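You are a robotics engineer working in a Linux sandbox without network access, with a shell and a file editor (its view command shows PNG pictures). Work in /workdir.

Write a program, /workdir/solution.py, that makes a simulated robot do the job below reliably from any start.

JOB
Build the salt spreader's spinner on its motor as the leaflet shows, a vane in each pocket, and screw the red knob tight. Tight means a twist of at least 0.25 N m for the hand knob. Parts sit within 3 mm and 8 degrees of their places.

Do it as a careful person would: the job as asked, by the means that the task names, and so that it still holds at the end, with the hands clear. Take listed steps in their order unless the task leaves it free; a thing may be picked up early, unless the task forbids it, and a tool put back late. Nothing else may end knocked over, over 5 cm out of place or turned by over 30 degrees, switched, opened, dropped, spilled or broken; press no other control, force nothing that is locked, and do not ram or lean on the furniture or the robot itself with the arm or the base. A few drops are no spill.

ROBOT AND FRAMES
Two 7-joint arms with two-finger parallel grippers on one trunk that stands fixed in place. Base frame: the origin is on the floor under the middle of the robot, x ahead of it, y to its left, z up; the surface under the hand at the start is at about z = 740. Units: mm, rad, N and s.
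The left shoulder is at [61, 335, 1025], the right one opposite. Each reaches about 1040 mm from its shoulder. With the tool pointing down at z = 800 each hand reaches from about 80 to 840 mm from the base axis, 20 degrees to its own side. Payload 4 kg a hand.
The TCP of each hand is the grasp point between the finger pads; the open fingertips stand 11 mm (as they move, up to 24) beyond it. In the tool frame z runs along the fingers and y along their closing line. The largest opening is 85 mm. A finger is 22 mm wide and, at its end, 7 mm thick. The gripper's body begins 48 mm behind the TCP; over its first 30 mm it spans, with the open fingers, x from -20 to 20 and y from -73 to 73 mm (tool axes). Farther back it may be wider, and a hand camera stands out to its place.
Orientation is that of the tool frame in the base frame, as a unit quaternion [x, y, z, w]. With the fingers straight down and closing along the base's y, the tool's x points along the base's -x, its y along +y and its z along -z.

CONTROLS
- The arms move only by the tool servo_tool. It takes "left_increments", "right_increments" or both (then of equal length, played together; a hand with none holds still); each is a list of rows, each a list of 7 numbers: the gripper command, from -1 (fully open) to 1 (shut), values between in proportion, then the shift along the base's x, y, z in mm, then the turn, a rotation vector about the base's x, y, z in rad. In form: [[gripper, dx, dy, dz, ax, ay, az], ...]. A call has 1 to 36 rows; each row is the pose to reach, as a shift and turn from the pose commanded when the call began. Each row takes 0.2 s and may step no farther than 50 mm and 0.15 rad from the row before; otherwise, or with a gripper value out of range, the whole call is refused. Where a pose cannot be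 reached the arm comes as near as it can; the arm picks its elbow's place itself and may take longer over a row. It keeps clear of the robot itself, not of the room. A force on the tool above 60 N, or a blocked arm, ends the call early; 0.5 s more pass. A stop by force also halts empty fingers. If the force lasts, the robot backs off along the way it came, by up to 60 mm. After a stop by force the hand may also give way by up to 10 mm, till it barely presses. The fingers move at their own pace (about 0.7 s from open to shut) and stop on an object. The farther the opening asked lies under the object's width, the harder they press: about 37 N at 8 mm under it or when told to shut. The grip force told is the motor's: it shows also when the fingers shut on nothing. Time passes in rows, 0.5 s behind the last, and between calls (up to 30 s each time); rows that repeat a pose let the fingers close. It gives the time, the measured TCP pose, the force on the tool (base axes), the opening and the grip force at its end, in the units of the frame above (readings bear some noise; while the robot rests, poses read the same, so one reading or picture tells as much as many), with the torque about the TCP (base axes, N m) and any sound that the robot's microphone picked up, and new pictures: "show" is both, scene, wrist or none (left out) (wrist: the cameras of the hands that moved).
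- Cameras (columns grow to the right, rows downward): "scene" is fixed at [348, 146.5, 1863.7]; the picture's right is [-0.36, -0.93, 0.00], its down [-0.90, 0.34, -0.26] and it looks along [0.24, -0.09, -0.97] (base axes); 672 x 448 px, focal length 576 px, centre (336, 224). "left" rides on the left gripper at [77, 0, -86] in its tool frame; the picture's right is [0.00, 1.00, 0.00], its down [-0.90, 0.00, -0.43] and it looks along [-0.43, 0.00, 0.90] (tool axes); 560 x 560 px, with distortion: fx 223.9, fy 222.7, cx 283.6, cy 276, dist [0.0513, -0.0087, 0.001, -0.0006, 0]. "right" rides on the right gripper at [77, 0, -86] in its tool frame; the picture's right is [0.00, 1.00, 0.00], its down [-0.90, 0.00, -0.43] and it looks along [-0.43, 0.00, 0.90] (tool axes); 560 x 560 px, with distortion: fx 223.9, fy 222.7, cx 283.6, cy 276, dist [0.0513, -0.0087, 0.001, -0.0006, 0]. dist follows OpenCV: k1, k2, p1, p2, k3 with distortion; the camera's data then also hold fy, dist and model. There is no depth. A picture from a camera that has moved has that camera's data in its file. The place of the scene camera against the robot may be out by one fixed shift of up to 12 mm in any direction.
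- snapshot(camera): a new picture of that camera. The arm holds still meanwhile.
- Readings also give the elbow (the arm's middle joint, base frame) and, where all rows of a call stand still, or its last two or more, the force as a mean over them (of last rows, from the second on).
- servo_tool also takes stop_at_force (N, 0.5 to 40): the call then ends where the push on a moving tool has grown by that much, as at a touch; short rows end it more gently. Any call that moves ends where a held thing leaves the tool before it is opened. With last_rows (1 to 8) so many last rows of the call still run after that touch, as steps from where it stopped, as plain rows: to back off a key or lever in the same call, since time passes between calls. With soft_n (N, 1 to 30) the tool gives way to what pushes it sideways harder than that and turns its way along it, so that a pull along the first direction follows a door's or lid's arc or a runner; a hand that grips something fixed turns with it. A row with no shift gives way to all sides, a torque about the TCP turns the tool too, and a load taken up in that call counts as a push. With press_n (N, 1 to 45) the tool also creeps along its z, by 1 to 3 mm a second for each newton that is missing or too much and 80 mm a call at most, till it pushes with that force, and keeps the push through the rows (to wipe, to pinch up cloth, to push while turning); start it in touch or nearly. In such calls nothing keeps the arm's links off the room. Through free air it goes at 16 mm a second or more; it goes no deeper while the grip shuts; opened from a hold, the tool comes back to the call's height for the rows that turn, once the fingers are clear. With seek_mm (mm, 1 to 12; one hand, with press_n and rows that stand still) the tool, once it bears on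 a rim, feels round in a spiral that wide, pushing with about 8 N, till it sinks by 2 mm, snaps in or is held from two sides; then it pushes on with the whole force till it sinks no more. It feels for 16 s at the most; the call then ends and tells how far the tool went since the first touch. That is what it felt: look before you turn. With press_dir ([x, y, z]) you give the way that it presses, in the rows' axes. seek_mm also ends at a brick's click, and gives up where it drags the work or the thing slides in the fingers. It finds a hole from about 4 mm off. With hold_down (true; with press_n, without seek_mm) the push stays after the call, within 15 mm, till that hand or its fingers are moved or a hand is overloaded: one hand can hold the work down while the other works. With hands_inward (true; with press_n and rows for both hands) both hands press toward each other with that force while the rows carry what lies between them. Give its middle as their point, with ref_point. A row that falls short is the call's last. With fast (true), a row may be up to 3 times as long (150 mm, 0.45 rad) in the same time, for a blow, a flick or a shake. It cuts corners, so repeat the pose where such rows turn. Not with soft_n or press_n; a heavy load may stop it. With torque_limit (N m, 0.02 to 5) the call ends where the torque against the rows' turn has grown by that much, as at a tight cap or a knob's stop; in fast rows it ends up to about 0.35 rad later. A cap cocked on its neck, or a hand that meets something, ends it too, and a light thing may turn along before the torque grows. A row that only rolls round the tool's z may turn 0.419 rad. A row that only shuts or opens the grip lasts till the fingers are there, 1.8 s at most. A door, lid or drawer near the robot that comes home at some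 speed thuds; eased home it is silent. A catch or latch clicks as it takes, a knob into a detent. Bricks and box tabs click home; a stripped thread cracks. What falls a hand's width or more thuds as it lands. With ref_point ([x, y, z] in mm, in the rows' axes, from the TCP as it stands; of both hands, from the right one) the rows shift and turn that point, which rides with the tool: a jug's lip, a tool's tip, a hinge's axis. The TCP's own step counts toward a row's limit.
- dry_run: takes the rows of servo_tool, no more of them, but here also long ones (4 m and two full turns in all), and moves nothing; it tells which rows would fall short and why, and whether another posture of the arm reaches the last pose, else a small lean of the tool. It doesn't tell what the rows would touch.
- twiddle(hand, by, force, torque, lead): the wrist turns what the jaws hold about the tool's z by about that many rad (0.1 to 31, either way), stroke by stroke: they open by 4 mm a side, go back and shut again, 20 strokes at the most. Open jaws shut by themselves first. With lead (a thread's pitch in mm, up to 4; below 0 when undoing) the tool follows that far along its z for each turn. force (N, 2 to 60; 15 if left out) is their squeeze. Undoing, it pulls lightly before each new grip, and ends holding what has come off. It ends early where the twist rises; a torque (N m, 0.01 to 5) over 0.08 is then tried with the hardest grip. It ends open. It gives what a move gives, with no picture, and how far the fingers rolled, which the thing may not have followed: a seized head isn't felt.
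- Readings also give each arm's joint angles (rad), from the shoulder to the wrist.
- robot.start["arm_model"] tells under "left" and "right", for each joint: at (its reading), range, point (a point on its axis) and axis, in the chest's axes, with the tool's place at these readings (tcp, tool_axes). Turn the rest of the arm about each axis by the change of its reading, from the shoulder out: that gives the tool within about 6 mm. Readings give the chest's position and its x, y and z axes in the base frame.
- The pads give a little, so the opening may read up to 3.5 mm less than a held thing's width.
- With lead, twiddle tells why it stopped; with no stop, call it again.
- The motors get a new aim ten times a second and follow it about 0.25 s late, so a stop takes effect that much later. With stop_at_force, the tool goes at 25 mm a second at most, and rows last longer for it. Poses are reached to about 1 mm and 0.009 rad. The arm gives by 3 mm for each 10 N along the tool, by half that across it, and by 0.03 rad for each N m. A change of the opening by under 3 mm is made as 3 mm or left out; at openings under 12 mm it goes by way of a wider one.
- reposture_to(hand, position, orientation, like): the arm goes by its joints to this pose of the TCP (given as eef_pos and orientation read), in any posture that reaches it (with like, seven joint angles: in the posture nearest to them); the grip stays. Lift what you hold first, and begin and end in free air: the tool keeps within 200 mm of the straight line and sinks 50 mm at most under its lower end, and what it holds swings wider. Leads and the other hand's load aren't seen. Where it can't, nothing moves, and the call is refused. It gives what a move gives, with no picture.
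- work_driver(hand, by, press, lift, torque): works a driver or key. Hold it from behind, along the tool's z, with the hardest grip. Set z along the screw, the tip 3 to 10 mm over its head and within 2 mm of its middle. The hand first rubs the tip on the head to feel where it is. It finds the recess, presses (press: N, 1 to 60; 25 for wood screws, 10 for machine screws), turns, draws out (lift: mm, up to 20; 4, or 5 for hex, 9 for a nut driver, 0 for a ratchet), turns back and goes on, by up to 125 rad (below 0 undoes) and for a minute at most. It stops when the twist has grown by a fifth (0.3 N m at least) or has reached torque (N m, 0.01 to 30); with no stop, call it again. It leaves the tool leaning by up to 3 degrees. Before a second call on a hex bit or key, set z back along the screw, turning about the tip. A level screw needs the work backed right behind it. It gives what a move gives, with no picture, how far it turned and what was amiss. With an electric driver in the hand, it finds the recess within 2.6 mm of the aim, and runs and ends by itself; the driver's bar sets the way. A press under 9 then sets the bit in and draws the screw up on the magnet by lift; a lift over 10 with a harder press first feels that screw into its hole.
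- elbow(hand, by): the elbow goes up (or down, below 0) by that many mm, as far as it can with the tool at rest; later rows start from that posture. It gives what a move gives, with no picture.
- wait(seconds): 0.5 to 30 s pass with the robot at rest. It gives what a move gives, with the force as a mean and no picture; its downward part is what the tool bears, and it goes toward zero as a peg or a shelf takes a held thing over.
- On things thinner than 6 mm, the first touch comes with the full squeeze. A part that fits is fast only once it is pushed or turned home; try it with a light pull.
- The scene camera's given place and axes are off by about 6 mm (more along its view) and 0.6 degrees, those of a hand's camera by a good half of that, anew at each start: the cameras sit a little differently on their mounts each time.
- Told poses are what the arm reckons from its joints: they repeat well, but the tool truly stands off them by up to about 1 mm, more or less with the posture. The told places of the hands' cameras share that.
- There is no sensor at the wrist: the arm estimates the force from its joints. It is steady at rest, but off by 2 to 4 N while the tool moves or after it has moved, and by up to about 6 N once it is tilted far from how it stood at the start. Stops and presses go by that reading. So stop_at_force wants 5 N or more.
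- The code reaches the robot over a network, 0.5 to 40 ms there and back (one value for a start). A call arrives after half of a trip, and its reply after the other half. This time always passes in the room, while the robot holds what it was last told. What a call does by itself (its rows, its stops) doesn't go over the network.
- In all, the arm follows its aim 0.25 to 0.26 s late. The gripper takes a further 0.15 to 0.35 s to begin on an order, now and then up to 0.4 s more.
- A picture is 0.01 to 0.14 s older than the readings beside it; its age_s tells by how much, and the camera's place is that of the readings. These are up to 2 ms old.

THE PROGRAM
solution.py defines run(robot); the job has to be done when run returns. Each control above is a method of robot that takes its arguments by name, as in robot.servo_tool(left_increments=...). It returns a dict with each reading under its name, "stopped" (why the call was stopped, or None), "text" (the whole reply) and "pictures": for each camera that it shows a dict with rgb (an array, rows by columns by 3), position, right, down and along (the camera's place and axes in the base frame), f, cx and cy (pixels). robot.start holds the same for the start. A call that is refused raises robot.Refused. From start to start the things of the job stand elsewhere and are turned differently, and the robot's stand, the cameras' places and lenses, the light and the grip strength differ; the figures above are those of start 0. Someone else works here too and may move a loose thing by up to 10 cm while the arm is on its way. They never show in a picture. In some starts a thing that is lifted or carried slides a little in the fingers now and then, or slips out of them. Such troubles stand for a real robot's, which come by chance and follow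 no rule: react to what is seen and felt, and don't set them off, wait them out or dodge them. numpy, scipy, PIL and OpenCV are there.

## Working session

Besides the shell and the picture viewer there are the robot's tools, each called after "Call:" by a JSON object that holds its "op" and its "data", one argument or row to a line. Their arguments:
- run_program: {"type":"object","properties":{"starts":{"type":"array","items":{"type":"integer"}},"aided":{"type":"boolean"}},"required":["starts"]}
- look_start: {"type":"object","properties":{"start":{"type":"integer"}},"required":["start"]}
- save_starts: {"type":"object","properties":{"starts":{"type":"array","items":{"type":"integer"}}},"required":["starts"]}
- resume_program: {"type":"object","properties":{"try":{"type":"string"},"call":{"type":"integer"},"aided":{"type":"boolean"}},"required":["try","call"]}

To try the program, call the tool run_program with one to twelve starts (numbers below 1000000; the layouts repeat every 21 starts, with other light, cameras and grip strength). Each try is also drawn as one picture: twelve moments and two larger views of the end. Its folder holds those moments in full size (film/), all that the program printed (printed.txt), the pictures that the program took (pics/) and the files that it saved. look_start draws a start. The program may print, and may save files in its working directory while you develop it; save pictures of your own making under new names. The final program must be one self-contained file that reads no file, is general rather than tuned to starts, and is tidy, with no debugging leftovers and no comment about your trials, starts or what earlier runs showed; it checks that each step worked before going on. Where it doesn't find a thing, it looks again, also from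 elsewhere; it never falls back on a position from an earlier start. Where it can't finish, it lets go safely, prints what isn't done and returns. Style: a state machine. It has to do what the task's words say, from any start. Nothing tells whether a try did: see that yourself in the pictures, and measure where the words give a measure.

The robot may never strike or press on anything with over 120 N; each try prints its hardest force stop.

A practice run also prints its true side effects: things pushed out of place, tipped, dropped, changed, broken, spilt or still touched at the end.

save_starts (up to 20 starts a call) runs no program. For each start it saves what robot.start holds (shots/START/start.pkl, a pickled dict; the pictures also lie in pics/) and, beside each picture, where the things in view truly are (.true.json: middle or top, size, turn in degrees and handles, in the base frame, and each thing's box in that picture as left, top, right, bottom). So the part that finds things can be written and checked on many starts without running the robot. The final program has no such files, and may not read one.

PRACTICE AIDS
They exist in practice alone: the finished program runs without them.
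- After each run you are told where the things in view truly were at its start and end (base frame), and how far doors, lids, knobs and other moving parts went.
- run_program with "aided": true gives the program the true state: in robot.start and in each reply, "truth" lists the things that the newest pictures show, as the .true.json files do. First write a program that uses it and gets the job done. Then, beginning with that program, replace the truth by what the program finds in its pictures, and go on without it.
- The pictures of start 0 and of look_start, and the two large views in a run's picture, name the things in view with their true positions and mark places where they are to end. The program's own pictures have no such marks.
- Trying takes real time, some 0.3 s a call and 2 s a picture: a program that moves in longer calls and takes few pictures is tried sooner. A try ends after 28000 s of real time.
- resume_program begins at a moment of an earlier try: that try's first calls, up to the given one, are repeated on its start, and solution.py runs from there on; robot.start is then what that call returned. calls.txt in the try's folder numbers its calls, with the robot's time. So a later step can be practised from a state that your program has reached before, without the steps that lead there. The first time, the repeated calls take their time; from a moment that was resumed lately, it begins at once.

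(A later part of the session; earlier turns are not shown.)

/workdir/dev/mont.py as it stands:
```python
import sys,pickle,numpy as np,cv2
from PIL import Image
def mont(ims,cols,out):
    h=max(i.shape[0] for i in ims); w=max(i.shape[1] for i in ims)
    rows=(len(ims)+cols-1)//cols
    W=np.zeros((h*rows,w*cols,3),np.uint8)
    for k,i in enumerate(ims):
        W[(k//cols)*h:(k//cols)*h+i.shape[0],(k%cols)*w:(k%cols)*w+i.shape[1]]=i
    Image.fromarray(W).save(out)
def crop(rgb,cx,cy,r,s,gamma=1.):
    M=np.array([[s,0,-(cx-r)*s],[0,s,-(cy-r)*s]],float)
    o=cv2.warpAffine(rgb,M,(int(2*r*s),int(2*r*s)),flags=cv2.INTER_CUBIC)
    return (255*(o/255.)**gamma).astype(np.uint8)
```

```bash
cd /workdir; cat src/c_finding.py src/d_hand.py
```

```text
# ---------------------------------------------------------------- finding things

BENCH_X, BENCH_Y, CELL = (280.0, 1000.0), (-620.0, 620.0), 2.0

# The height and the radii of the circles by which each round thing is noticed.
CIRCLES = {"motor": (35.5, 40.8), "disc": (9, 99.5), "hub": (20, 26, 8), "seal": (10, 21, 10.7), "knob": (28, 19.8),
           "cone": (15, 28), "washer": (8, 17, 10.5), "agitator": (18, 16, 8)}


def has_colour(kind, colours):
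    """Which of these colours, given as shares of the table's, can belong to that kind of thing."""
    red, green, blue = np.moveaxis(colours, -1, 0)
    bright = colours.max(axis=-1)
    grey = bright < 1.3 * colours.min(axis=-1) + 0.05
    return {"vane": grey & (bright < 0.5),
            "motor": grey & (bright < 0.75),
            "agitator": grey & (bright > 0.25),
            "washer": grey & (bright > 0.55),
            "hub": grey & (bright > 0.45),
            "cone": blue > 1.35 * green + 0.03,
            "seal": (red > 1.5 * green + 0.03) & (green < 1.6 * blue + 0.03),
            "knob": (red > 1.6 * green + 0.03) & (green < 1.6 * blue + 0.03),
            "disc": (red > 1.3 * green + 0.03) & (green > 1.5 * blue)}[kind]


def shown_share(view, thing, others):
    """The share of the thing that nothing hides in this view."""
    points = thing.pose.out(thing.shape.core[::1 + len(thing.shape.core) // 80])
    shown = view.framed(points) & ~view.behind_hand(points)
    for other in others:
        if other is not thing:
            shown &= ~hides(other, points, unit(view.camera.t - points))
    return shown.mean(), points[shown]


def believable(view, thing, others=(), least_shown=0.6):
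    """Whether both the edges and the colour in the picture bear out the fitted thing."""
    share, points = shown_share(view, thing, others)
    if share < least_shown or thing.score < (0.58 if thing.kind in ("vane", "agitator") else 0.7):
        return False
    colours = view.colours(view.project(points)) / view.white
    top_middle = thing.pose.out([[0, 0, 0.7 * thing.shape.height]])
    middle = view.colours(view.project(top_middle))[0] / view.white
    if thing.kind in ("seal", "knob") and has_colour("seal", middle) != (thing.kind == "knob"):
        return False
    return has_colour(thing.kind, colours).mean() > 0.6


def circle_seeds(view, kind, level, count=4):
    """The places on this level at which the picture, seen in plan, best shows the thing's circle."""
    height, radius = CIRCLES[kind][:2]
    xs, ys = np.arange(*BENCH_X, CELL), np.arange(*BENCH_Y, CELL)
    points = np.dstack([*np.meshgrid(xs, ys), np.full((len(ys), len(xs)), level + height)])
    plan = view.colours(view.project(points))
    gx, gy = cv2.Sobel(plan, cv2.CV_32F, 1, 0) / 8, cv2.Sobel(plan, cv2.CV_32F, 0, 1) / 8
    doubled = np.dstack([(gx * gx - gy * gy).sum(2), (2 * gx * gy).sum(2)])
    doubled *= (view.framed(points) / ((gx * gx + gy * gy).sum(2) + 30.0))[..., None]
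    reach = int(radius / CELL) + 3
    dx, dy = np.meshgrid(*[np.arange(-reach, reach + 1) * CELL] * 2)

    def band(middle):
        weights = np.exp(-0.5 * ((np.hypot(dx, dy) - middle) / 1.3) ** 2)
        return weights / weights.sum()

    bands, angle = np.mean([band(r) for r in CIRCLES[kind][1:]], axis=0), 2 * np.arctan2(dy, dx)
    merit = sum(cv2.filter2D(doubled[..., i], -1, bands * wave(angle)) for i, wave in enumerate((np.cos, np.sin)))
    merit *= cv2.filter2D(has_colour(kind, plan / view.white).astype(np.float32), -1, band(radius - 4)) > 0.55
    peaks = np.argwhere((merit > 0.3) & (merit == cv2.dilate(merit, np.ones((11, 11)))))
    peaks = sorted(peaks, key=lambda peak: -merit[tuple(peak)])[:count]
    return [(xs[column], ys[row]) for row, column in peaks]


def patches(view, kind, height, areas):
    """The middle and the long direction, at that height, of each patch with the thing's colour."""
    mask = has_colour(kind, view.image / view.white).astype(np.uint8)
    count, labels, stats, _ = cv2.connectedComponentsWithStats(cv2.morphologyEx(mask, cv2.MORPH_OPEN, np.ones((2, 2))))
    for label in range(1, count):
        if not 25 < stats[label, cv2.CC_STAT_AREA] < 20000:
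            continue
        points = view.on_level(np.argwhere(labels == label)[:, ::-1], height)
        if not on_bench(points.mean(axis=0)):
            continue
        spreads, axes = np.linalg.eigh(np.cov(points[:, :2].T))
        if areas[0] < 12 * np.sqrt(abs(spreads.prod())) < areas[1]:
            yield points.mean(axis=0), np.arctan2(axes[1, 1], axes[0, 1])


def on_bench(point):
    return BENCH_X[0] < point[0] < BENCH_X[1] and BENCH_Y[0] < point[1] < BENCH_Y[1]


def find(view, kind, others=(), level=TABLE_Z):
    """The upright things of that kind that the picture shows on this level, apart from the known others."""
    shape = SHAPES[kind]
    if kind == "vane":
        seeds = [(*middle[:2], yaw + np.linspace(-0.36, 0.36, 7), 9)
                 for middle, yaw in patches(view, kind, level + 14, (400, 4500))]
    else:
        yaws = np.arange(0, shape.period, 0.09 if kind == "disc" else 0.17) if shape.period else [0.0]
        seeds = [(x, y, yaws, 3) for x, y in circle_seeds(view, kind, level, 1 if kind in ("disc", "motor") else 4)]
    found = []
    for x, y, yaws, span in seeds:
        thing = Thing(kind, upright(x, y, level))
        if not any(overlaps(thing, other) for other in (*others, *found)):
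            refine([view], place_roughly(view, thing, span, yaws, others), ON_TABLE, others)
            if believable(view, thing, others) and (kind != "motor" or face_motor(view, thing)):
                thing.pose.t[2] = level
                found.append(thing)
    return found


def overlaps(thing, other):
    middle = thing.pose.out([[0, 0, thing.shape.height / 2]])
    return other.shape.distance(other.pose.into(middle))[0] < 4


def face_motor(view, motor):
    """Turns the motor so that its can lies where the picture shows one. False if it shows none."""
    can = np.c_[np.linspace(60, 110, 12), np.zeros(12), np.full(12, 35.0)]
    poses = [Pose(motor.pose.t, rot_z(turn) @ motor.pose.R) for turn in (0, PI)]
    dark = [has_colour("vane", view.colours(view.project(pose.out(can))) / view.white).mean() for pose in poses]
    motor.pose = poses[int(np.argmax(dark))]
    return max(dark) > 0.7 > min(dark)


def find_leaflet(view):
    """The leaflet, noticed by its round drawing of the spinner, or None."""
    found = []
    for middle, _ in patches(view, "disc", TABLE_Z + ROUND_DRAWING[2], (150, 9000)):
        best = (0.0, None)
        for yaw in np.arange(-0.5, 0.51, 0.04):
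            pose = Pose(middle - rot_z(yaw) @ ROUND_DRAWING, rot_z(yaw))
            best = max(best, sweep(Outline(view, SHAPES["leaflet"].edges), pose, 24, 1.5), key=lambda fit: fit[0])
        found.append(best)
    merit, pose = max(found, key=lambda fit: fit[0], default=(0.0, None))
    if pose is None:
        return None
    leaflet = refine([view], Thing("leaflet", pose), ON_TABLE, reaches=(4, 3, 3, 2, 2))
    return leaflet if leaflet.score > 0.73 else None


# ---------------------------------------------------------------- the hands

MAX_GAP = 85.0
WRIST_BACK = 309.5      # from the TCP back to the wrist's middle
SHOULDERS = {"left": np.array([60.0, 333.0, 1025.0]), "right": np.array([60.0, -333.0, 1025.0])}
EASY_JOINTS = {"left": [0.1, 0.35, -0.55, 1.35, 0.2, 1.5, 2.5], "right": [-0.5, 0.3, -1.1, 1.4, 0.27, 1.6, 2.5]}


class Setback(Exception):
    """A step did not go as planned and has to be thought over."""


class Stance:
    """Where a hand is to be: the TCP, the camera side's heading (not wrapped) and the fingers' lean."""

    def __init__(self, t, heading, lean):
        self.t, self.heading, self.lean = np.array(t, float), heading, lean

    @property
    def pose(self):
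        return Pose(self.t, tool_axes(self.heading, self.lean))

    def shifted(self, by):
        return Stance(self.t + by, self.heading, self.lean)

    def raised(self, by):
        return self.shifted(UP * by)

    def at_height(self, z):
        return self.raised(z - self.t[2])

    def toward(self, other, share):
        return Stance(self.t + share * (other.t - self.t), self.heading + share * (other.heading - self.heading),
                      self.lean + share * (other.lean - self.lean))


def looking_at(point, distance, heading, lean):
    """The stance from which the hand's camera looks straight at the point."""
    return Stance(np.asarray(point) - tool_axes(heading, lean) @ CAMERA.out([0, 0, distance]), heading, lean)


def in_steps(stances, pace):
    """The way from the first stance through the others, cut into steps of at most pace mm."""
    way = []
    for last, stance in zip(stances, stances[1:]):
        turn = np.hypot(stance.heading - last.heading, stance.lean - last.lean)
        count = int(np.ceil(max(np.linalg.norm(stance.t - last.t) / pace, turn / 0.125) - 0.01))
        way += [last.toward(stance, (i + 1) / count) for i in range(count)] + [stance] * (count > 0)
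    return way or stances[-1:]


class Hand:
    """One arm with its gripper and camera."""

    def __init__(self, robot, side):
        self.robot, self.side = robot, side
        self.sign = 1 if side == "right" else -1
        self.heading = self.sign * PI
        self.grip = -1.0
        self.mount = np.zeros(6)
        self.motor = None       # the motor's pose as this arm reckons it
        self.read(robot.start)

    def read(self, reply):
        side = self.side
        self.pose = Pose(reply[side + "_eef_pos"], Rotation.from_quat(reply[side + "_orientation"]).as_matrix())
        self.aim = self.pose
        self.gap = float(reply[side + "_finger_gap"])
        self.joints = np.array(reply[side + "_joint angles"], float)
        closing = self.pose.R[:, 1]
        self.heading += wrap(np.arctan2(closing[0], -closing[1]) - self.heading)
        return reply

    @property
    def stance(self):
        return Stance(self.pose.t, self.heading, float(np.arctan2(self.pose.R[2, 0], -self.pose.R[2, 2])))

    def wrist(self, stance):
        """The way from the shoulder to the wrist in that stance."""
        return stance.t - WRIST_BACK * stance.pose.R[:, 2] - SHOULDERS[self.side]

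    def strain(self, stance):
        """How awkward that stance is for the arm; infinite if it is out of reach."""
        wrist, turn = self.wrist(stance), self.sign * stance.heading
        reach = np.linalg.norm(wrist)
        if not (320 < reach < 730 and -2.0 < turn < 3.4) or flat_distance(wrist + SHOULDERS[self.side], (0, 0)) < 230:
            return np.inf
        if np.arccos(unit(wrist) @ stance.pose.R[:, 2]) - np.arccos(reach / 735) > 1.85:
            return np.inf
        return (max(reach - 685, 0) / 15) ** 2 + (max(400 - reach, 0) / 30) ** 2 + 0.25 * (turn - 0.8) ** 2

    def send(self, poses, **options):
        """Plays these poses as rows. Returns why the call was stopped, or None."""
        rows = [[self.grip, *map(float, pose.t - self.aim.t), *map(float, rot_vector(pose.R @ self.aim.R.T))]
                for pose in poses]
        reply = self.read(self.robot.servo_tool(**{self.side + "_increments": rows}, **options))
        if not reply["stopped"] and "press_n" not in options and np.linalg.norm(self.pose.t - poses[-1].t) < 6:
            self.aim = poses[-1]
        return reply["stopped"]

    def move(self, *stances, pace=40.0, **options):
        """Moves through the stances. Returns why it was stopped, or None."""
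        way = in_steps([self.stance, *stances], pace)
        while way:
            turned = np.abs([stance.heading - self.heading for stance in way[:36]])
            count = int(np.argmax(np.append(turned, PI) > 2.8))
            stopped = self.send([stance.pose for stance in way[:count]], **options)
            if stopped:
                return stopped
            way = way[count:]
        return None

    def go(self, *stances, **options):
        """Moves through free air and makes sure that the hand arrives."""
        stopped = self.move(*stances, **options)
        error = self.pose.inverse() @ stances[-1].pose
        if stopped or np.linalg.norm(error.t) > 5 or np.linalg.norm(rot_vector(error.R)) > 0.05:
            raise Setback(f"the {self.side} hand did not get through: {stopped or 'out of reach'}")

    def feel_in(self, width):
        """Presses down lightly and feels round for the hole."""
        return self.send([self.aim] * 3, press_n=9, press_dir=[0, 0, -1], seek_mm=width)

    def rub(self, *shifts):
        """Presses down lightly while the hand goes to and fro."""
        poses = [stance.pose for stance in in_steps([self.stance.shifted(by) for by in (0, *shifts, 0)], 1.0)]
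        return self.send(poses, press_n=7, press_dir=[0, 0, -1])

    def set_gap(self, gap):
        grip = float(np.clip(1 - 2 * gap / MAX_GAP, -1, 1))
        if grip != self.grip:
            self.grip = grip
            self.send([self.aim] * 2)

    def take_easy_posture(self):
        """Brings an arm whose shoulder is wound up into the posture that reaches the whole bench."""
        if abs(self.joints[0] - EASY_JOINTS[self.side][0]) > 1.4:
            self.read(self.robot.reposture_to(
                hand=self.side, position=self.pose.t.tolist(), like=EASY_JOINTS[self.side],
                orientation=Rotation.from_matrix(self.pose.R).as_quat().tolist()))

    def look(self):
        picture = self.robot.snapshot(camera=self.side)["pictures"][self.side]
        return View(picture, self.pose.t, self.gap, self.mount)
```

```bash
cd /workdir; cat src/e_planning.py
```

```text
# ---------------------------------------------------------------- the bench

COUNTS = {"disc": 1, "cone": 1, "knob": 1, "seal": 1, "washer": 1, "agitator": 1, "hub": 1, "vane": 4}
FARTHEST_SIGHT = 520.0


class Bench:
    """What is known of the things on the bench."""

    def __init__(self):
        self.motor = self.leaflet = None
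        self.loose, self.built = [], []

    def things(self, but=None):
        return [thing for thing in (self.motor, self.leaflet, *self.built, *self.loose) if thing not in (None, but)]

    def ready(self, kind):
        return [thing for thing in self.loose if thing.kind == kind and not thing.doubted]

    def missing(self, held=None):
        """The kinds of which fewer parts are known than the job has."""
        away = [thing.kind for thing in (*self.built, held) if thing]
        return [kind for kind, count in COUNTS.items() if len(self.ready(kind)) + away.count(kind) < count]

    def notice(self, view, held=None):
        """Checks the loose parts against the picture, and looks in it for those that are missing."""
        for thing in list(self.loose):
            self.check(view, thing, [*self.things(thing), *filter(None, [held])])
        for kind in self.missing(held):
            sure = [thing for thing in (*self.things(), held) if thing and not thing.doubted]
            for thing in find(view, kind, sure):
                thing.seen_from = np.linalg.norm(thing.pose.t - view.camera.t)
                if thing.seen_from < FARTHEST_SIGHT:
                    self.add(thing)

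    def check(self, view, thing, others):
        distance = np.linalg.norm(thing.pose.t - view.camera.t)
        share = shown_share(view, thing, others)[0]
        if distance > FARTHEST_SIGHT or share < 0.6:
            return
        seen = refine([view], Thing(thing.kind, thing.pose), ON_TABLE, others, (4, 3, 2, 2, 1.5, 1.5))
        if believable(view, seen, others, 0.5):
            if distance < thing.seen_from + 60 or flat_distance(seen.pose.t, thing.pose.t) > 4:
                thing.pose = Pose([*seen.pose.t[:2], thing.pose.t[2]], seen.pose.R)
                thing.score, thing.seen_from = seen.score, distance
            thing.doubted = False
        elif share > 0.85:
            thing.doubted = True

    def add(self, thing):
        """Takes a newly found part for the doubted one that it overlaps, or else for the nearest of its kind."""
        self.loose = [old for old in self.loose if not overlaps(thing, old)]
        if thing.kind not in self.missing() or sum(t.kind == thing.kind for t in self.things()) >= COUNTS[thing.kind]:
            doubted = [old for old in self.loose if old.doubted and old.kind == thing.kind]
            if doubted:
                self.loose.remove(min(doubted, key=lambda old: flat_distance(old.pose.t, thing.pose.t)))
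        self.loose.append(thing)


# ---------------------------------------------------------------- planning

def clearance(poses, balls, obstacles):
    """The least room between the obstacles and the balls that ride on these poses."""
    centres = np.concatenate([pose.out(balls[:, :3]) for pose in poses])
    radii = np.tile(balls[:, 3], len(poses))
    if (centres[:, 2] - radii).min() < TABLE_Z + 0.5:
        return -1.0
    least = 60.0
    for thing in obstacles:
        local = thing.pose.into(centres)
        near = np.linalg.norm(local, axis=1) - radii < np.hypot(thing.shape.radius, thing.shape.height) + least
        if near.any():
            least = min(least, (thing.shape.distance(local[near]) - radii[near]).min())
    return least


def load_balls(kind, held):
    """Balls in the tool frame that outline a held part."""
    shape = SHAPES[kind]
    rim = shape.edges[::3, :3]
    points = np.vstack([rim, rim * [1, 1, 0], shape.core])
    return np.c_[held.out(points), np.ones(len(points))]


def within_reach(hand, stance):
    """The stance, drawn toward the shoulder as far as the arm needs."""
    wrist = hand.wrist(stance)
    allowed = np.sqrt(max(722 ** 2 - wrist[2] ** 2, 1.0))
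    return stance.shifted(np.append(wrist[:2], 0) * min(allowed / np.hypot(*wrist[:2]) - 1, 0))


def ways(start, goal, axis):
    """Ways from start to goal that rise in one place, cross over and sink in another."""
    def outward(end):
        away = np.append(unit(end.t[:2] - axis[:2]), 0)
        return [end.shifted(away * by) for by in (0, 35, 70, 110)]

    risers = outward(start) + [start.toward(goal, share) for share in np.arange(0.1, 0.95, 0.1)]
    yield [goal]
    for z in np.unique(np.maximum(TABLE_Z + np.array([0, 130, 200, 260, 330]), max(start.t[2], goal.t[2]))):
        for riser, sinker in itertools.product(risers, outward(goal)):
            yield [riser.at_height(start.t[2]), riser.at_height(z), sinker.at_height(z), sinker, goal]
        around = start.toward(goal, 0.5).shifted([-150, 0, 0])
        yield [start.at_height(z), around.at_height(z), goal.at_height(z), goal]


def route(hand, goal, balls, obstacles, axis, loaded=False):
    """The stances by which the hand gets to the goal, clear of the obstacles. A load is kept low."""
    start = hand.stance

    def length(way):
        points = np.array([stance.t for stance in (start, *way)])
        heights = (points[1:, 2] + points[:-1, 2]) / 2 - TABLE_Z
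        return np.linalg.norm(np.diff(points, axis=0), axis=1) @ (heights if loaded else np.ones(len(way)))

    wanted = min(18.0, *(clearance([end.pose], balls, obstacles) - 1 for end in (start, goal)))
    options = [[within_reach(hand, stance) for stance in way[:-1]] + [goal] for way in ways(start, goal, axis)]
    best = (min(wanted, 1.0), None)
    for way in sorted(options, key=length):
        steps = in_steps([start, *way], 15.0)
        if all(290 < np.linalg.norm(hand.wrist(step)) < 733 for step in steps):
            room = clearance([step.pose for step in steps], balls, obstacles)
            if room >= wanted:
                return way
            best = max(best, (room, way), key=lambda option: option[0])
    if best[1] is None:
        raise Setback(f"no clear way for the {hand.side} hand")
    return best[1]


class Grip:
    """How a kind of part is taken."""

    def __init__(self, width, band, leans, turn=0.0, every=None, squeeze=None):
        self.width = width          # between the pads
        self.band = band            # the heights on the part that the pads may cover
        self.leans = leans          # the best one first
        self.turn, self.every = turn, every     # headings against the part's yaw; any if every is None
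        self.shut = 0.0 if squeeze is None else width - squeeze

    def headings(self, thing):
        first, step = (thing.pose.yaw + self.turn, self.every) if self.every else (0.0, PI / 12)
        return [h for h in first + step * np.arange(-int(7 / step), int(7 / step) + 1) if abs(h) < 3.4]

    def stance(self, thing, heading, lean):
        """The stance in which the pads cover the band, their lower corner at its foot."""
        low, high = self.band
        middle, slope = (high - low) / 2, np.tan(max(lean, 1e-3))
        ahead = (min(middle / slope, 2 * PAD_HALF / np.cos(lean) - middle * slope) - middle * slope) / 2
        corner = thing.pose.t + UP * low - ahead * np.array([np.cos(heading), np.sin(heading), 0])
        return Stance(corner - tool_axes(heading, lean) @ [-PAD_HALF, 0, fingertip(self.width)], heading, lean)


GRIPS = {"seal": Grip(42, (2, 10), (0.58, 0.5), squeeze=4),
         "hub": Grip(52, (2.5, 20), (0.58, 0.5)),
         "disc": Grip(35.6, (11.5, 24), (0.47, 0.55)),
         "vane": Grip(11.4, (11, 28), (0.2, 0.35, 0.5, 0.05), every=PI),
         "cone": Grip(58, (4, 15.5), (0.4, 0.3, 0.5)),
         "agitator": Grip(32, (6, 18), (0.5, 0.35, 0.62), turn=PI / 4, every=PI / 2),
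         "washer": Grip(34, (1.8, 8), (0.5, 0.35, 0.62)),
         "knob": Grip(38, (10, 28), (0.0,), every=PI / 3)}
ANY_LEANS = (0.3, 0.1, 0.5, 0.7)
SLACK = 13.0            # how much wider than the part the fingers open
HOVER = 55.0            # how high over a grasp the hand stops to look


def placing(held, target, heading, period=None):
    """The stance, near that heading, which brings the held part upright to the target."""
    lean = float(np.arctan2(held.R[0, 2], -held.R[2, 2]))
    if period:
        heading += wrap(target.yaw - Pose(R=tool_axes(heading, lean) @ held.R).yaw, period)
    return Stance(target.t - tool_axes(heading, lean) @ held.t, heading, lean)


def effort(hand, stance, rise, gap, obstacles):
    """The cost of coming down into that stance from rise mm higher; infinite if it can't be done."""
    strain = max(hand.strain(stance), hand.strain(stance.raised(rise)))
    if strain == np.inf:
        return strain
    room = clearance([stance.raised(z).pose for z in np.linspace(0, rise, int(rise / 18) + 2)], hand_balls(gap), obstacles)
    return strain + (max(12 - room, 0) / 4) ** 2 if room > 1.0 else np.inf


def pick_effort(hand, thing, stance, obstacles):
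    """The cost of taking the thing in that stance, which is higher where the camera can't see it."""
    cost = effort(hand, stance, HOVER, GRIPS[thing.kind].width + SLACK, obstacles)
    lift = [thing.pose.shifted(UP * z) for z in np.linspace(8, HOVER, 5)]
    if cost == np.inf or clearance(lift, load_balls(thing.kind, Pose()), obstacles) < 1.0:
        return np.inf
    eye = stance.raised(HOVER).pose.out(CAMERA.t)
    points = thing.pose.out(thing.shape.core[::1 + len(thing.shape.core) // 12])
    return cost + 4 * any(hides(other, points, unit(eye - points)).any() for other in obstacles)


def best_placing(hand, kind, held, target, rise, obstacles, any_yaw=False):
    """The cost and the stance with which the hand best sets the held part on the target."""
    period = None if any_yaw or kind == "knob" else SHAPES[kind].period
    step = period or PI / 4
    options = [placing(held, target, target.yaw + step * turn, period) for turn in range(-int(7 / step), int(7 / step) + 1)]
    costs = [effort(hand, stance, rise, GRIPS[kind].width + SLACK, obstacles) for stance in options]
    return min(costs), options[int(np.argmin(costs))]


class Plan:
    """A part, the hand and stance that take it, and where it is to go."""

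    def __init__(self, hand, part, pick, target, cost, aside):
        self.hand, self.part, self.pick, self.target, self.cost = hand, part, pick, target, cost
        self.aside = aside      # whether the target is a free spot on the table, not the part's seat
        self.grip = GRIPS[part.kind]


def best_plan(hands, parts, target_for, rise, obstacles, failures=(), aside=False):
    """The cheapest way to bring one of the parts to target_for(hand), or None."""
    picks = []
    for part, hand in itertools.product(parts, hands):
        grip, others = GRIPS[part.kind], [thing for thing in obstacles if thing is not part]
        for (rank, lean), heading in itertools.product(enumerate(ANY_LEANS if aside else grip.leans), grip.headings(part)):
            stance = grip.stance(part, heading, lean)
            cost = 1.5 * rank + 4 * max(hand.sign * part.pose.t[1] + 20, 0) / 100
            cost += 5 * sum(side == hand.side and abs(heading - failed) < 0.4 for side, failed in failures)
            picks.append((cost + hand.strain(stance), cost, hand, part, stance, others))
    best = None
    for least, cost, hand, part, stance, others in sorted(picks, key=lambda pick: pick[0]):
        if least >= (best.cost if best else np.inf):
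            break
        cost += pick_effort(hand, part, stance, others)
        if cost < (best.cost if best else np.inf):
            target = target_for(hand)
            cost += best_placing(hand, part.kind, stance.pose.inverse() @ part.pose, target, rise, others, aside)[0] / 2
            if cost < (best.cost if best else np.inf):
                best = Plan(hand, part, stance, target, cost, aside)
    return best


def free_spot(bench, part):
    """A place near the part, well clear of the spinner and of everything else."""
    axis = bench.motor.pose.t
    spots = np.array([(x, y, TABLE_Z + 5) for x in np.arange(430, 621, 10) for y in np.arange(-380, 381, 10)])
    room = np.min([thing.shape.distance(thing.pose.into(spots)) for thing in bench.things(part)], axis=0)
    room = np.minimum(room, np.hypot(*(spots - axis)[:, :2].T) - 130) - part.shape.radius
    best = np.argmax(6 * np.minimum(room, 55) - np.linalg.norm(spots - part.pose.t, axis=1))
    return upright(*spots[best, :2], TABLE_Z)
```

```bash
cd /workdir; cat src/f_job.py; cat dev/rec.py; cat dev/lib.py
```

```text
# ---------------------------------------------------------------- the job

class Step:
    """A step of the leaflet: a part and the height of its foot over the table when it sits."""

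    def __init__(self, kind, seat, pocket=None):
        self.kind, self.seat, self.pocket = kind, seat, pocket
        self.name = kind if pocket is None else f"vane {pocket + 1}"
        self.entry = POCKET_DEPTH if kind == "vane" else max(SHAFT_TOP - seat, 0)     # where its fit begins
        self.rise = 40.0 if kind == "vane" else STUD_TOP + 14 - seat                  # where it is clear

    def place(self, motor, disc=None):
        if self.pocket is None:
            return motor @ upright(0, 0, self.seat)
        turn = rot_z(self.pocket * PI / 2)
        return disc @ Pose(turn @ [POCKET_MIDDLE, 0, DISC_FACE - POCKET_DEPTH], turn)


STEPS = [Step("seal", 45), Step("hub", 55), Step("disc", 75), *(Step("vane", 78, pocket) for pocket in (0, 1, 2, 3)),
         Step("cone", 84), Step("agitator", 118), Step("washer", 136), Step("knob", 144)]

PARKED = {"left": Stance([370, 400, 1010], -2.4, 0.1), "right": Stance([370, -400, 1010], 2.4, 0.1)}
# Heading, lean and distance of the pictures by which a camera is set against the motor.
MOTOR_VIEWS = [(3.0, -0.3, 260), (1.6, 0.15, 245), (1.57, 0.58, 210), (0, 0.58, 210), (0, 0.3, 250)]
# Points of the table under which the right hand looks for things, and its heading; the left hand mirrors them.
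LOOKOUTS = [(450, -200, 0.0), (660, -260, 0.0), (400, -20, 0.0), (500, -330, -1.2), (560, -330, 1.4), (560, -180, 3.0)]
TRIES_PER_STEP = 8
THREAD_PITCH, KNOB_TORQUE = 1.25, 0.45


class State(enum.Enum):
    FIND_MOTOR = enum.auto()
    SET_CAMERAS = enum.auto()
    SURVEY = enum.auto()
    CHOOSE = enum.auto()
    APPROACH = enum.auto()
    GRASP = enum.auto()
    CARRY = enum.auto()
    SET_DOWN = enum.auto()
    INSERT = enum.auto()
    SCREW = enum.auto()
    CHECK = enum.auto()
    RECOVER = enum.auto()
    FINISH = enum.auto()
    END = enum.auto()


class Job:
    """The state machine. Each state is the method of its name, which returns the next state."""

    def __init__(self, robot):
        self.robot = robot
        self.hands = [Hand(robot, "right"), Hand(robot, "left")]
        self.bench = Bench()
        self.steps = list(STEPS)
        self.plan = None
        self.held = None        # the pose of the plan's part in the tool frame, while it is held
        self.tries, self.failures = 0, []

    def run(self):
        state = State.FIND_MOTOR
        while state is not State.END:
            try:
                state = getattr(self, state.name.lower())()
            except (Setback, self.robot.Refused) as setback:
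                print(f"{state.name}: {setback}")
                self.tries += 1
                if state is State.FINISH:
                    break
                state = State.RECOVER if self.tries < 2 * TRIES_PER_STEP else State.FINISH
        if self.steps:
            print("Not done:", ", ".join(step.name for step in self.steps))
        else:
            print("The spinner is built and its knob is tight.")

    # ------------------------------------------------------------ helpers

    @property
    def step(self):
        return self.steps[0]

    def carried(self):
        """The held part where it is now, or None."""
        if self.held is None:
            return None
        self.plan.part.pose = self.plan.hand.pose @ self.held
        return self.plan.part

    def seat(self, hand):
        disc = next((thing.pose for thing in self.bench.built if thing.kind == "disc"), None)
        return self.step.place(hand.motor, disc)

    def travel(self, hand, goal):
        """Takes the hand to the goal by a clear way, with the other one out of it."""
        for other in self.hands:
            if other is not hand and np.linalg.norm(other.pose.t - PARKED[other.side].t) > 20:
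                self.steer(other, PARKED[other.side])
        self.steer(hand, goal)

    def steer(self, hand, goal):
        loaded = self.held is not None and hand is self.plan.hand
        balls = hand_balls(hand.gap)
        if loaded:
            balls = np.vstack([balls, load_balls(self.plan.part.kind, self.held)])
        axis = self.bench.motor.pose.t if self.bench.motor else goal.t
        hand.go(*route(hand, goal, balls, self.bench.things(), axis, loaded), pace=22.0 if loaded else 40.0)

    def lookouts(self):
        """Pictures of the bench from one place after the other."""
        for (x, y, heading), hand in itertools.product(LOOKOUTS, self.hands):
            stance = looking_at((x, hand.sign * y, TABLE_Z), 340, hand.sign * heading, 0.44)
            if hand.strain(stance) < np.inf:
                self.travel(hand, stance)
                yield hand.look()

    # ------------------------------------------------------------ getting to know the bench

    def find_motor(self):
        first = [View(self.robot.start["pictures"][hand.side], hand.pose.t, hand.gap, hand.mount) for hand in self.hands]
        for hand, view in zip(self.hands, first):
            hand.mount = mount_from_pads(view)
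            hand.take_easy_posture()
        for view in itertools.chain(first, self.lookouts()):
            found = find(view, "motor")
            if found:
                self.bench.motor = found[0]
                return State.SET_CAMERAS
        print("The motor was not found.")
        return State.FINISH

    def set_cameras(self):
        """Sets each hand's camera, and its idea of the motor's place, by pictures from five sides."""
        bench = self.bench
        for hand in self.hands[::-1]:
            views = []
            for heading, lean, distance in MOTOR_VIEWS:
                stance = looking_at(bench.motor.pose.out([0, 0, 100]), distance, hand.sign * heading, lean)
                self.travel(hand, within_reach(hand, stance))
                views.append(hand.look())
            motor = Thing("motor", upright(*bench.motor.pose.t[:2], TABLE_Z, bench.motor.pose.yaw))
            hand.mount = calibrate(hand.mount, views, [(view, motor) for view in views], (7, 5, 4, 3, 2, 2, 1.5, 1.5))
            if np.mean([Outline.of(view, motor).support(motor.pose) for view in views]) < 0.6:
                raise Setback("the pictures of the motor don't agree")
            hand.motor, bench.motor = upright(*motor.pose.t, motor.pose.yaw), motor
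            for view in views[::-1]:
                bench.leaflet = bench.leaflet or find_leaflet(view)
            for view in views[::-2]:
                bench.notice(view)
        return State.SURVEY

    def survey(self):
        """Looks from place after place till every part that is still needed is known."""
        views = self.lookouts()
        while self.bench.missing() or not self.bench.leaflet:
            view = next(views, None)
            if view is None:
                break
            self.bench.leaflet = self.bench.leaflet or find_leaflet(view)
            self.bench.notice(view)
        if self.bench.ready(self.step.kind):
            return State.CHOOSE
        print(f"No {self.step.kind} was found.")
        return State.FINISH

    # ------------------------------------------------------------ taking a part

    def choose(self):
        """Picks the next part and the way to take it. One that is hard to get at is first moved aside."""
        if not self.steps or self.tries >= TRIES_PER_STEP:
            return State.FINISH
        bench, step = self.bench, self.step
        parts = bench.ready(step.kind)
        if not parts:
            return State.SURVEY
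        hemmed_in = self.under_spinner() if step.kind == "disc" else []
        self.plan = None if hemmed_in else best_plan(self.hands, parts, self.seat, step.rise, bench.things(), self.failures)
        for part in hemmed_in or parts:
            if self.plan is None:
                spot = free_spot(bench, part)
                self.plan = best_plan(self.hands, [part], lambda hand: spot, HOVER, bench.things(), self.failures, True)
        if self.plan is None:
            print(f"No way to take the {step.kind}.")
            return State.FINISH
        return State.APPROACH

    def under_spinner(self):
        """The loose parts that the disc and its vanes would put out of easy reach."""
        motor = self.bench.motor
        spinner = [motor] + [Thing("disc", motor.pose.shifted(UP * z)) for z in (75, 87, 99)]

        def hemmed_in(part):
            grip = GRIPS[part.kind]
            return all(pick_effort(hand, part, grip.stance(part, heading, lean), spinner) > 6
                       for hand in self.hands for lean in grip.leans for heading in grip.headings(part))

        return [part for part in self.bench.loose if part.kind != "disc" and not part.doubted
                and flat_distance(part.pose.t, motor.pose.t) < 190 and hemmed_in(part)]

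    def approach(self):
        """Goes over the part and looks at it from close by."""
        plan, hand, part = self.plan, self.plan.hand, self.plan.part
        hand.set_gap(plan.grip.width + SLACK)
        self.travel(hand, plan.pick.raised(HOVER))
        before = part.pose
        part.doubted, part.seen_from = True, np.inf
        self.bench.notice(hand.look())
        if part.doubted or part not in self.bench.loose:
            raise Setback(f"the {part.kind} is not where it was")
        turn = wrap(part.pose.yaw - before.yaw) if plan.grip.every else 0.0
        plan.pick = plan.grip.stance(part, plan.pick.heading + turn, plan.pick.lean)
        if pick_effort(hand, part, plan.pick, self.bench.things(part)) == np.inf:
            raise Setback(f"no room to take the {part.kind} this way")
        return State.GRASP

    def grasp(self):
        plan, hand, part = self.plan, self.plan.hand, self.plan.part
        hand.go(plan.pick.raised(HOVER - 15), pace=15)
        hand.go(plan.pick, pace=5, stop_at_force=10)
        if not self.sight_between_fingers(2.5):
            raise Setback(f"the {part.kind} is not between the fingers")
        hand.set_gap(plan.grip.shut)
        if not self.still_held():
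            raise Setback(f"the fingers did not get the {part.kind}")
        self.bench.loose.remove(part)
        if part.kind == "vane":
            part.pose = Pose(part.pose.t, rot_z(wrap(hand.heading - part.pose.yaw, PI)) @ part.pose.R)
        self.held = hand.pose.inverse() @ part.pose
        self.held.t[1] = 0.0
        hand.go(hand.stance.raised(HOVER), pace=12)
        return State.CARRY

    def sight_between_fingers(self, within):
        """Measures the part where it lies between the fingers. False if it isn't there."""
        part, view = self.plan.part, self.plan.hand.look()
        seen = refine([view], Thing(part.kind, part.pose), np.array([4, 4, 0.1, 1e-4, 1e-4, 0.2]), reaches=(5, 3, 2, 2, 1.5, 1.5))
        if not believable(view, seen, least_shown=0.2) or flat_distance(seen.pose.t, part.pose.t) > within:
            return False
        part.pose = seen.pose
        return True

    def still_held(self):
        return -5.5 < self.plan.hand.gap - self.plan.grip.width < 4.5

    # ------------------------------------------------------------ putting it in its place

    def carry(self):
        plan, hand = self.plan, self.plan.hand
        rise = HOVER if plan.aside else self.step.rise
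        cost, stance = best_placing(hand, plan.part.kind, self.held, plan.target, rise, self.bench.things(), plan.aside)
        if cost == np.inf:
            raise Setback(f"the {plan.part.kind} can't be set in as it is held")
        self.travel(hand, stance.raised(rise))
        if not self.still_held():
            raise Setback(f"the {plan.part.kind} has slipped out")
        if plan.aside:
            return State.SET_DOWN
        return State.SCREW if plan.part.kind == "knob" else State.INSERT

    def sight_in_hand(self):
        """Looks how the part lies in the fingers now, and returns the picture."""
        hand, part = self.plan.hand, self.carried()
        view = hand.look()
        level = rot_z(hand.heading)
        spin = 0.005 if part.kind in ("vane", "knob") else 0.15
        kept = refine([view], Thing(part.kind, part.pose), np.array([0.3, 0.3, 0.3, 0.003, 0.003, 0.005]), axes=level)
        slid = refine([view], Thing(part.kind, part.pose), np.array([5, 0.4, 5, 0.005, 0.15, spin]),
                      reaches=(8, 6, 4, 3, 2, 2, 1.5, 1.5), axes=level)
        seen = slid if slid.score > kept.score + 0.08 else kept
        if not self.still_held() or not believable(view, seen, least_shown=0.2):
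            raise Setback(f"the {part.kind} does not lie well in the fingers")
        self.held = hand.pose.inverse() @ seen.pose
        return view

    def set_down(self):
        plan, hand = self.plan, self.plan.hand
        self.bench.notice(self.sight_in_hand(), self.carried())
        down = placing(self.held, plan.target, hand.heading)
        hand.go(down.raised(HOVER - 10), pace=15)
        hand.move(down.raised(-0.5), pace=4, stop_at_force=8)
        self.bench.loose.append(self.let_go())
        hand.go(hand.stance.raised(HOVER), pace=15)
        self.bench.notice(hand.look())
        return State.CHOOSE

    def let_go(self):
        part = self.carried()
        self.held = None
        self.plan.hand.set_gap(self.plan.grip.width + SLACK)
        return part

    def insert(self):
        """Lowers the part down the shaft or into its pocket, feeling for the way in where it catches."""
        plan, hand, step = self.plan, self.plan.hand, self.step
        if step.kind == "vane":
            hand.go(hand.stance.raised(20 - step.rise), pace=12)
        view = self.sight_in_hand()
        if step.kind == "vane":
            self.sight_disc(view)
        seated = placing(self.held, self.seat(hand), hand.heading, plan.part.shape.period)
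        hand.go(seated.at_height(hand.pose.t[2]))
        stages = [(step.entry + 3, 4, 8), (max(step.entry - 7, -2), 1.5, 8), (-2, 4, 18)]
        for _ in range(4):
            for height, pace, force in stages:
                if hand.pose.t[2] - seated.t[2] > height + 2.5:
                    if hand.move(seated.raised(height), pace=pace, stop_at_force=force):
                        break
            if self.still_held() and hand.pose.t[2] - seated.t[2] > (4 if step.kind == "vane" else 2):
                hand.feel_in(3)
            if self.still_held() and step.kind == "vane":
                along = self.seat(hand).R[:, 0]
                hand.rub(-2.2 * along, 2.2 * along)
            if not self.still_held() or hand.pose.t[2] - seated.t[2] < 2:
                return State.CHECK
            seated = hand.stance.at_height(seated.t[2])
        hand.move(seated.raised(step.rise), pace=8)
        raise Setback(f"the {step.kind} does not go in")

    def sight_disc(self, view):
        """Measures the disc anew, as it has some play on the shaft."""
        disc = next(thing for thing in self.bench.built if thing.kind == "disc")
        others = [*self.bench.built, self.bench.motor, self.carried()]
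        seen = refine([view], Thing("disc", disc.pose), np.array([2, 2, 1, 0.005, 0.005, 0.08]), others, (6, 4, 3, 2, 1.5, 1.5))
        if seen.score < 0.6:
            raise Setback("the disc does not show")
        disc.pose = upright(*seen.pose.t, seen.pose.yaw)

    def screw(self):
        plan, hand, step = self.plan, self.plan.hand, self.step
        self.sight_in_hand()
        seated = placing(self.held, self.seat(hand), hand.heading)
        hand.go(seated.raised(step.rise - 8), pace=5)
        hand.move(seated, pace=1.5, stop_at_force=6)
        for _ in range(6):
            reply = hand.read(self.robot.twiddle(hand=hand.side, by=31, force=25, torque=KNOB_TORQUE, lead=THREAD_PITCH))
            print(reply["text"])
            if reply["stopped"] or hand.pose.t[2] - seated.t[2] < 1:
                break
        return State.CHECK

    def check(self):
        """Lets go, draws back and looks whether the part sits."""
        hand, step = self.plan.hand, self.step
        part = self.let_go()
        hand.go(hand.stance.raised(max(step.rise, 45)), pace=12)
        view, seat = hand.look(), self.seat(hand)
        others = self.bench.things()
        turn = wrap(part.pose.yaw - seat.yaw, part.shape.period or 2 * PI)
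        seen = refine([view], Thing(part.kind, Pose(seat.t, rot_z(part.pose.yaw - turn * (part.kind != "knob")))),
                      np.array([1.5, 1.5, 4, 0.01, 0.01, 0.1 if part.kind != "knob" else 1]), others, (4, 3, 2, 2, 1.5, 1.5))
        print("check", step.name, seen.pose.t - seat.t, seen.score, believable(view, seen, others, 0.2))
        if step.pocket == 3 or step.kind == "knob":
            for heading in (3.1, 2.3, -1.57):
                self.travel(hand, within_reach(hand, looking_at(hand.motor.out([0, 0, 95]), 230, hand.sign * heading, -0.3)))
                hand.look()
        self.bench.built.append(Thing(part.kind, seat))
        self.steps.pop(0)
        self.tries, self.failures = 0, []
        return State.CHOOSE

    # ------------------------------------------------------------ setbacks and the end

    def recover(self):
        if self.plan is None:
            return State.FINISH if self.bench.motor is None else State.SET_CAMERAS
        hand = self.plan.hand
        self.failures.append((hand.side, self.plan.pick.heading))
        if self.held is not None and self.still_held():
            return State.CARRY
        lost = self.held is not None
        self.held = None
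        hand.set_gap(self.plan.grip.width + SLACK)
        hand.move(hand.stance.at_height(max(hand.pose.t[2], self.plan.pick.t[2] + HOVER)), pace=15)
        if lost:
            self.failures.pop()
            spot = np.append(hand.pose.t[:2], TABLE_Z + 20)
            hand.set_gap(MAX_GAP)
            for heading, lean in ((0.8, 0.44), (2.4, -0.1), (-0.8, 0.1)):
                self.travel(hand, within_reach(hand, looking_at(spot, 330, hand.sign * heading, lean)))
                self.bench.notice(hand.look())
        return State.CHOOSE

    def finish(self):
        for hand in self.hands:
            self.steer(hand, PARKED[hand.side])
        return State.END


def run(robot):
    Job(robot).run()


import pickle as _pk, time as _time
np.set_printoptions(precision=2,suppress=True,linewidth=200)
_n=[0]; _job=[None]; _t=[0.0]
_SHORT={'shaft seal':'seal','drive hub':'hub','spinner disc':'disc','spinner vane':'vane','clamp cone':'cone','salt agitator':'agitator','thrust washer':'washer','hand knob':'knob'}
def _rec(self):
    r=self.robot.snapshot(camera=self.side); p=dict(r['pictures'][self.side])
    v=View(p,self.pose.t,self.gap,self.mount); _n[0]+=1; v.n=_n[0]; J=_job[0]
    p.update(tcp=v.tool.t,R=v.tool.R,gap=v.gap,mount=self.mount,truth=r.get('truth'),side=self.side,state=J._state,
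             things=[(t.kind,t.pose.t,t.pose.R,t.doubted) for t in J.bench.things()],held=None if J.held is None else (J.plan.part.kind,J.held.t,J.held.R),
             part=J.plan and (J.plan.part.kind,J.plan.part.pose.t,J.plan.part.pose.R))
    _pk.dump(p,open(f'v_{_n[0]:03d}.pkl','wb'))
    s=f'    look {v.n}'
    if J._state=='recover' and r.get('truth'):
        s+=' '+str([(x['name'],x['centre'],x['yaw'],x['tilt']) for x in r['truth'] if _SHORT.get(x['name'])==J.plan.part.kind])
    elif J.plan and r.get('truth'):
        q=(self.pose@J.held) if J.held is not None else J.plan.part.pose
        T=[x for x in r['truth'] if _SHORT.get(x['name'])==J.plan.part.kind]
        if T:
            x=min(T,key=lambda x:flat_distance(x['centre'],q.t)); s+=f" true {x['centre']} yaw {x['yaw']} tilt {x['tilt']} | mine {q.out([0,0,J.plan.part.shape.height/2])} {np.degrees(q.yaw):.1f} tilt {np.degrees(q.tilt):.1f}"
    print(s); return v
Hand.look=_rec
_send=Hand.send
def _s(self,poses,**o):
    st=_send(self,poses,**o); r=self._r
    t=[l for l in r['text'].split('\n') if not any(w in l for w in ('_eef','_orien','_ft_','_wrist','_finger','_grasp','_joint','_elbow','chest','allow a turn','mean force','time:','truth'))]
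    print(f"    {self.side[0]} t={r['time']:.0f} n={len(poses)} {self.pose.t} h={self.heading:.2f} l={self.stance.lean:.2f} err={self.pose.t-poses[-1].t} F={np.array(r[self.side+'_ft_force'])} gap={self.gap} {o if o else ''} {' '.join(t)[:230]}")
    return st
Hand.send=_s
_read=Hand.read
def _r(self,reply): self._r=reply; return _read(self,reply)
Hand.read=_r
def _wrap(name):
    f=getattr(Job,name)
    def g(self):
        _job[0]=self; self._state=name; t0=_time.process_time(); print(f'{name.upper()} [{self.steps[0].name if self.steps else ""}]')
        try: return f(self)
        finally:
            if name=='choose' and self.plan: p=self.plan; print(f'  plan {p.hand.side} {p.part.kind} {p.part.pose.t} h={p.pick.heading:.2f} l={p.pick.lean} cost={p.cost:.1f} aside={p.aside and p.target.t}')
            if name in('set_cameras',):
                for h in self.hands: print('  mount',h.side,h.mount[:3],np.degrees(h.mount[3:]),h.motor and (h.motor.t,np.degrees(h.motor.yaw).round(2)))
                for t in self.bench.things(): print('  ',t.kind,t.pose.t,round(np.degrees(t.pose.yaw)),round(t.score,2),t.doubted)
            if _time.process_time()-t0>3: print(f'  cpu {_time.process_time()-t0:.1f}')
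    setattr(Job,name,g)
for _x in State:
    if _x is not State.END: _wrap(_x.name.lower())
import glob,pickle,json,sys,time
for f in sorted(glob.glob('/workdir/src/[a-y]_*.py')): exec(compile(open(f).read(),f,'exec'))
from mont import *
np.set_printoptions(precision=2,suppress=True,linewidth=170)
def oldview(run,n,mount=np.zeros(6)):
    p=pickle.load(open(f'/workdir/runs/{run}/v_{n}.pkl','rb')); v=View(p,p['tcp'],p['gap'],mount if mount is not None else p['mount']); v.rec=p; return v
def startview(s,h):
    S=pickle.load(open(f'/workdir/shots/{s}/start.pkl','rb'))
    return View(S['pictures'][h],S[h+'_eef_pos'],S[h+'_finger_gap'],np.zeros(6))
def overlay(v,thing,others=(),size=320,pad=8,gamma=.8,text=None):
    o=Outline.of(v,thing,others); uv=o.drawn(thing.pose)[0] if len(o.edges) else v.project(thing.pose.t[None])
    c=(uv.max(0)+uv.min(0))/2; r=np.ptp(uv,axis=0).max()/2+pad; s=size/2/r
    im=crop(v.rgb,c[0],c[1],r+.01,s,gamma)[:size,:size].copy()
    for u in uv: cv2.circle(im,tuple(int(round(a*4)) for a in (u-c+r)*s),4,(0,255,0),-1,cv2.LINE_AA,2)
    if text: cv2.putText(im,text,(3,14),0,.45,(255,255,0),1)
    return im
def fm(m): return f'{m[:3]} {np.degrees(m[3:6])}'
KIND={'shaft seal':'seal','drive hub':'hub','spinner disc':'disc','spinner vane':'vane','clamp cone':'cone','salt agitator':'agitator','thrust washer':'washer','hand knob':'knob'}
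def truth(s):
    out=[]
    for c in ('scene','left','right'):
        for x in json.load(open(f'/workdir/shots/{s}/pics/000_{c}.true.json'))['things']:
            if x['name'] in KIND and not any(flat_distance(t.pose.t,x['centre'])<3 for t in out):
                out.append(Thing(KIND[x['name']],upright(*x['centre'][:2],740,np.radians(x['yaw']))))
    return out+[Thing('motor',upright(660,0,740))]
```

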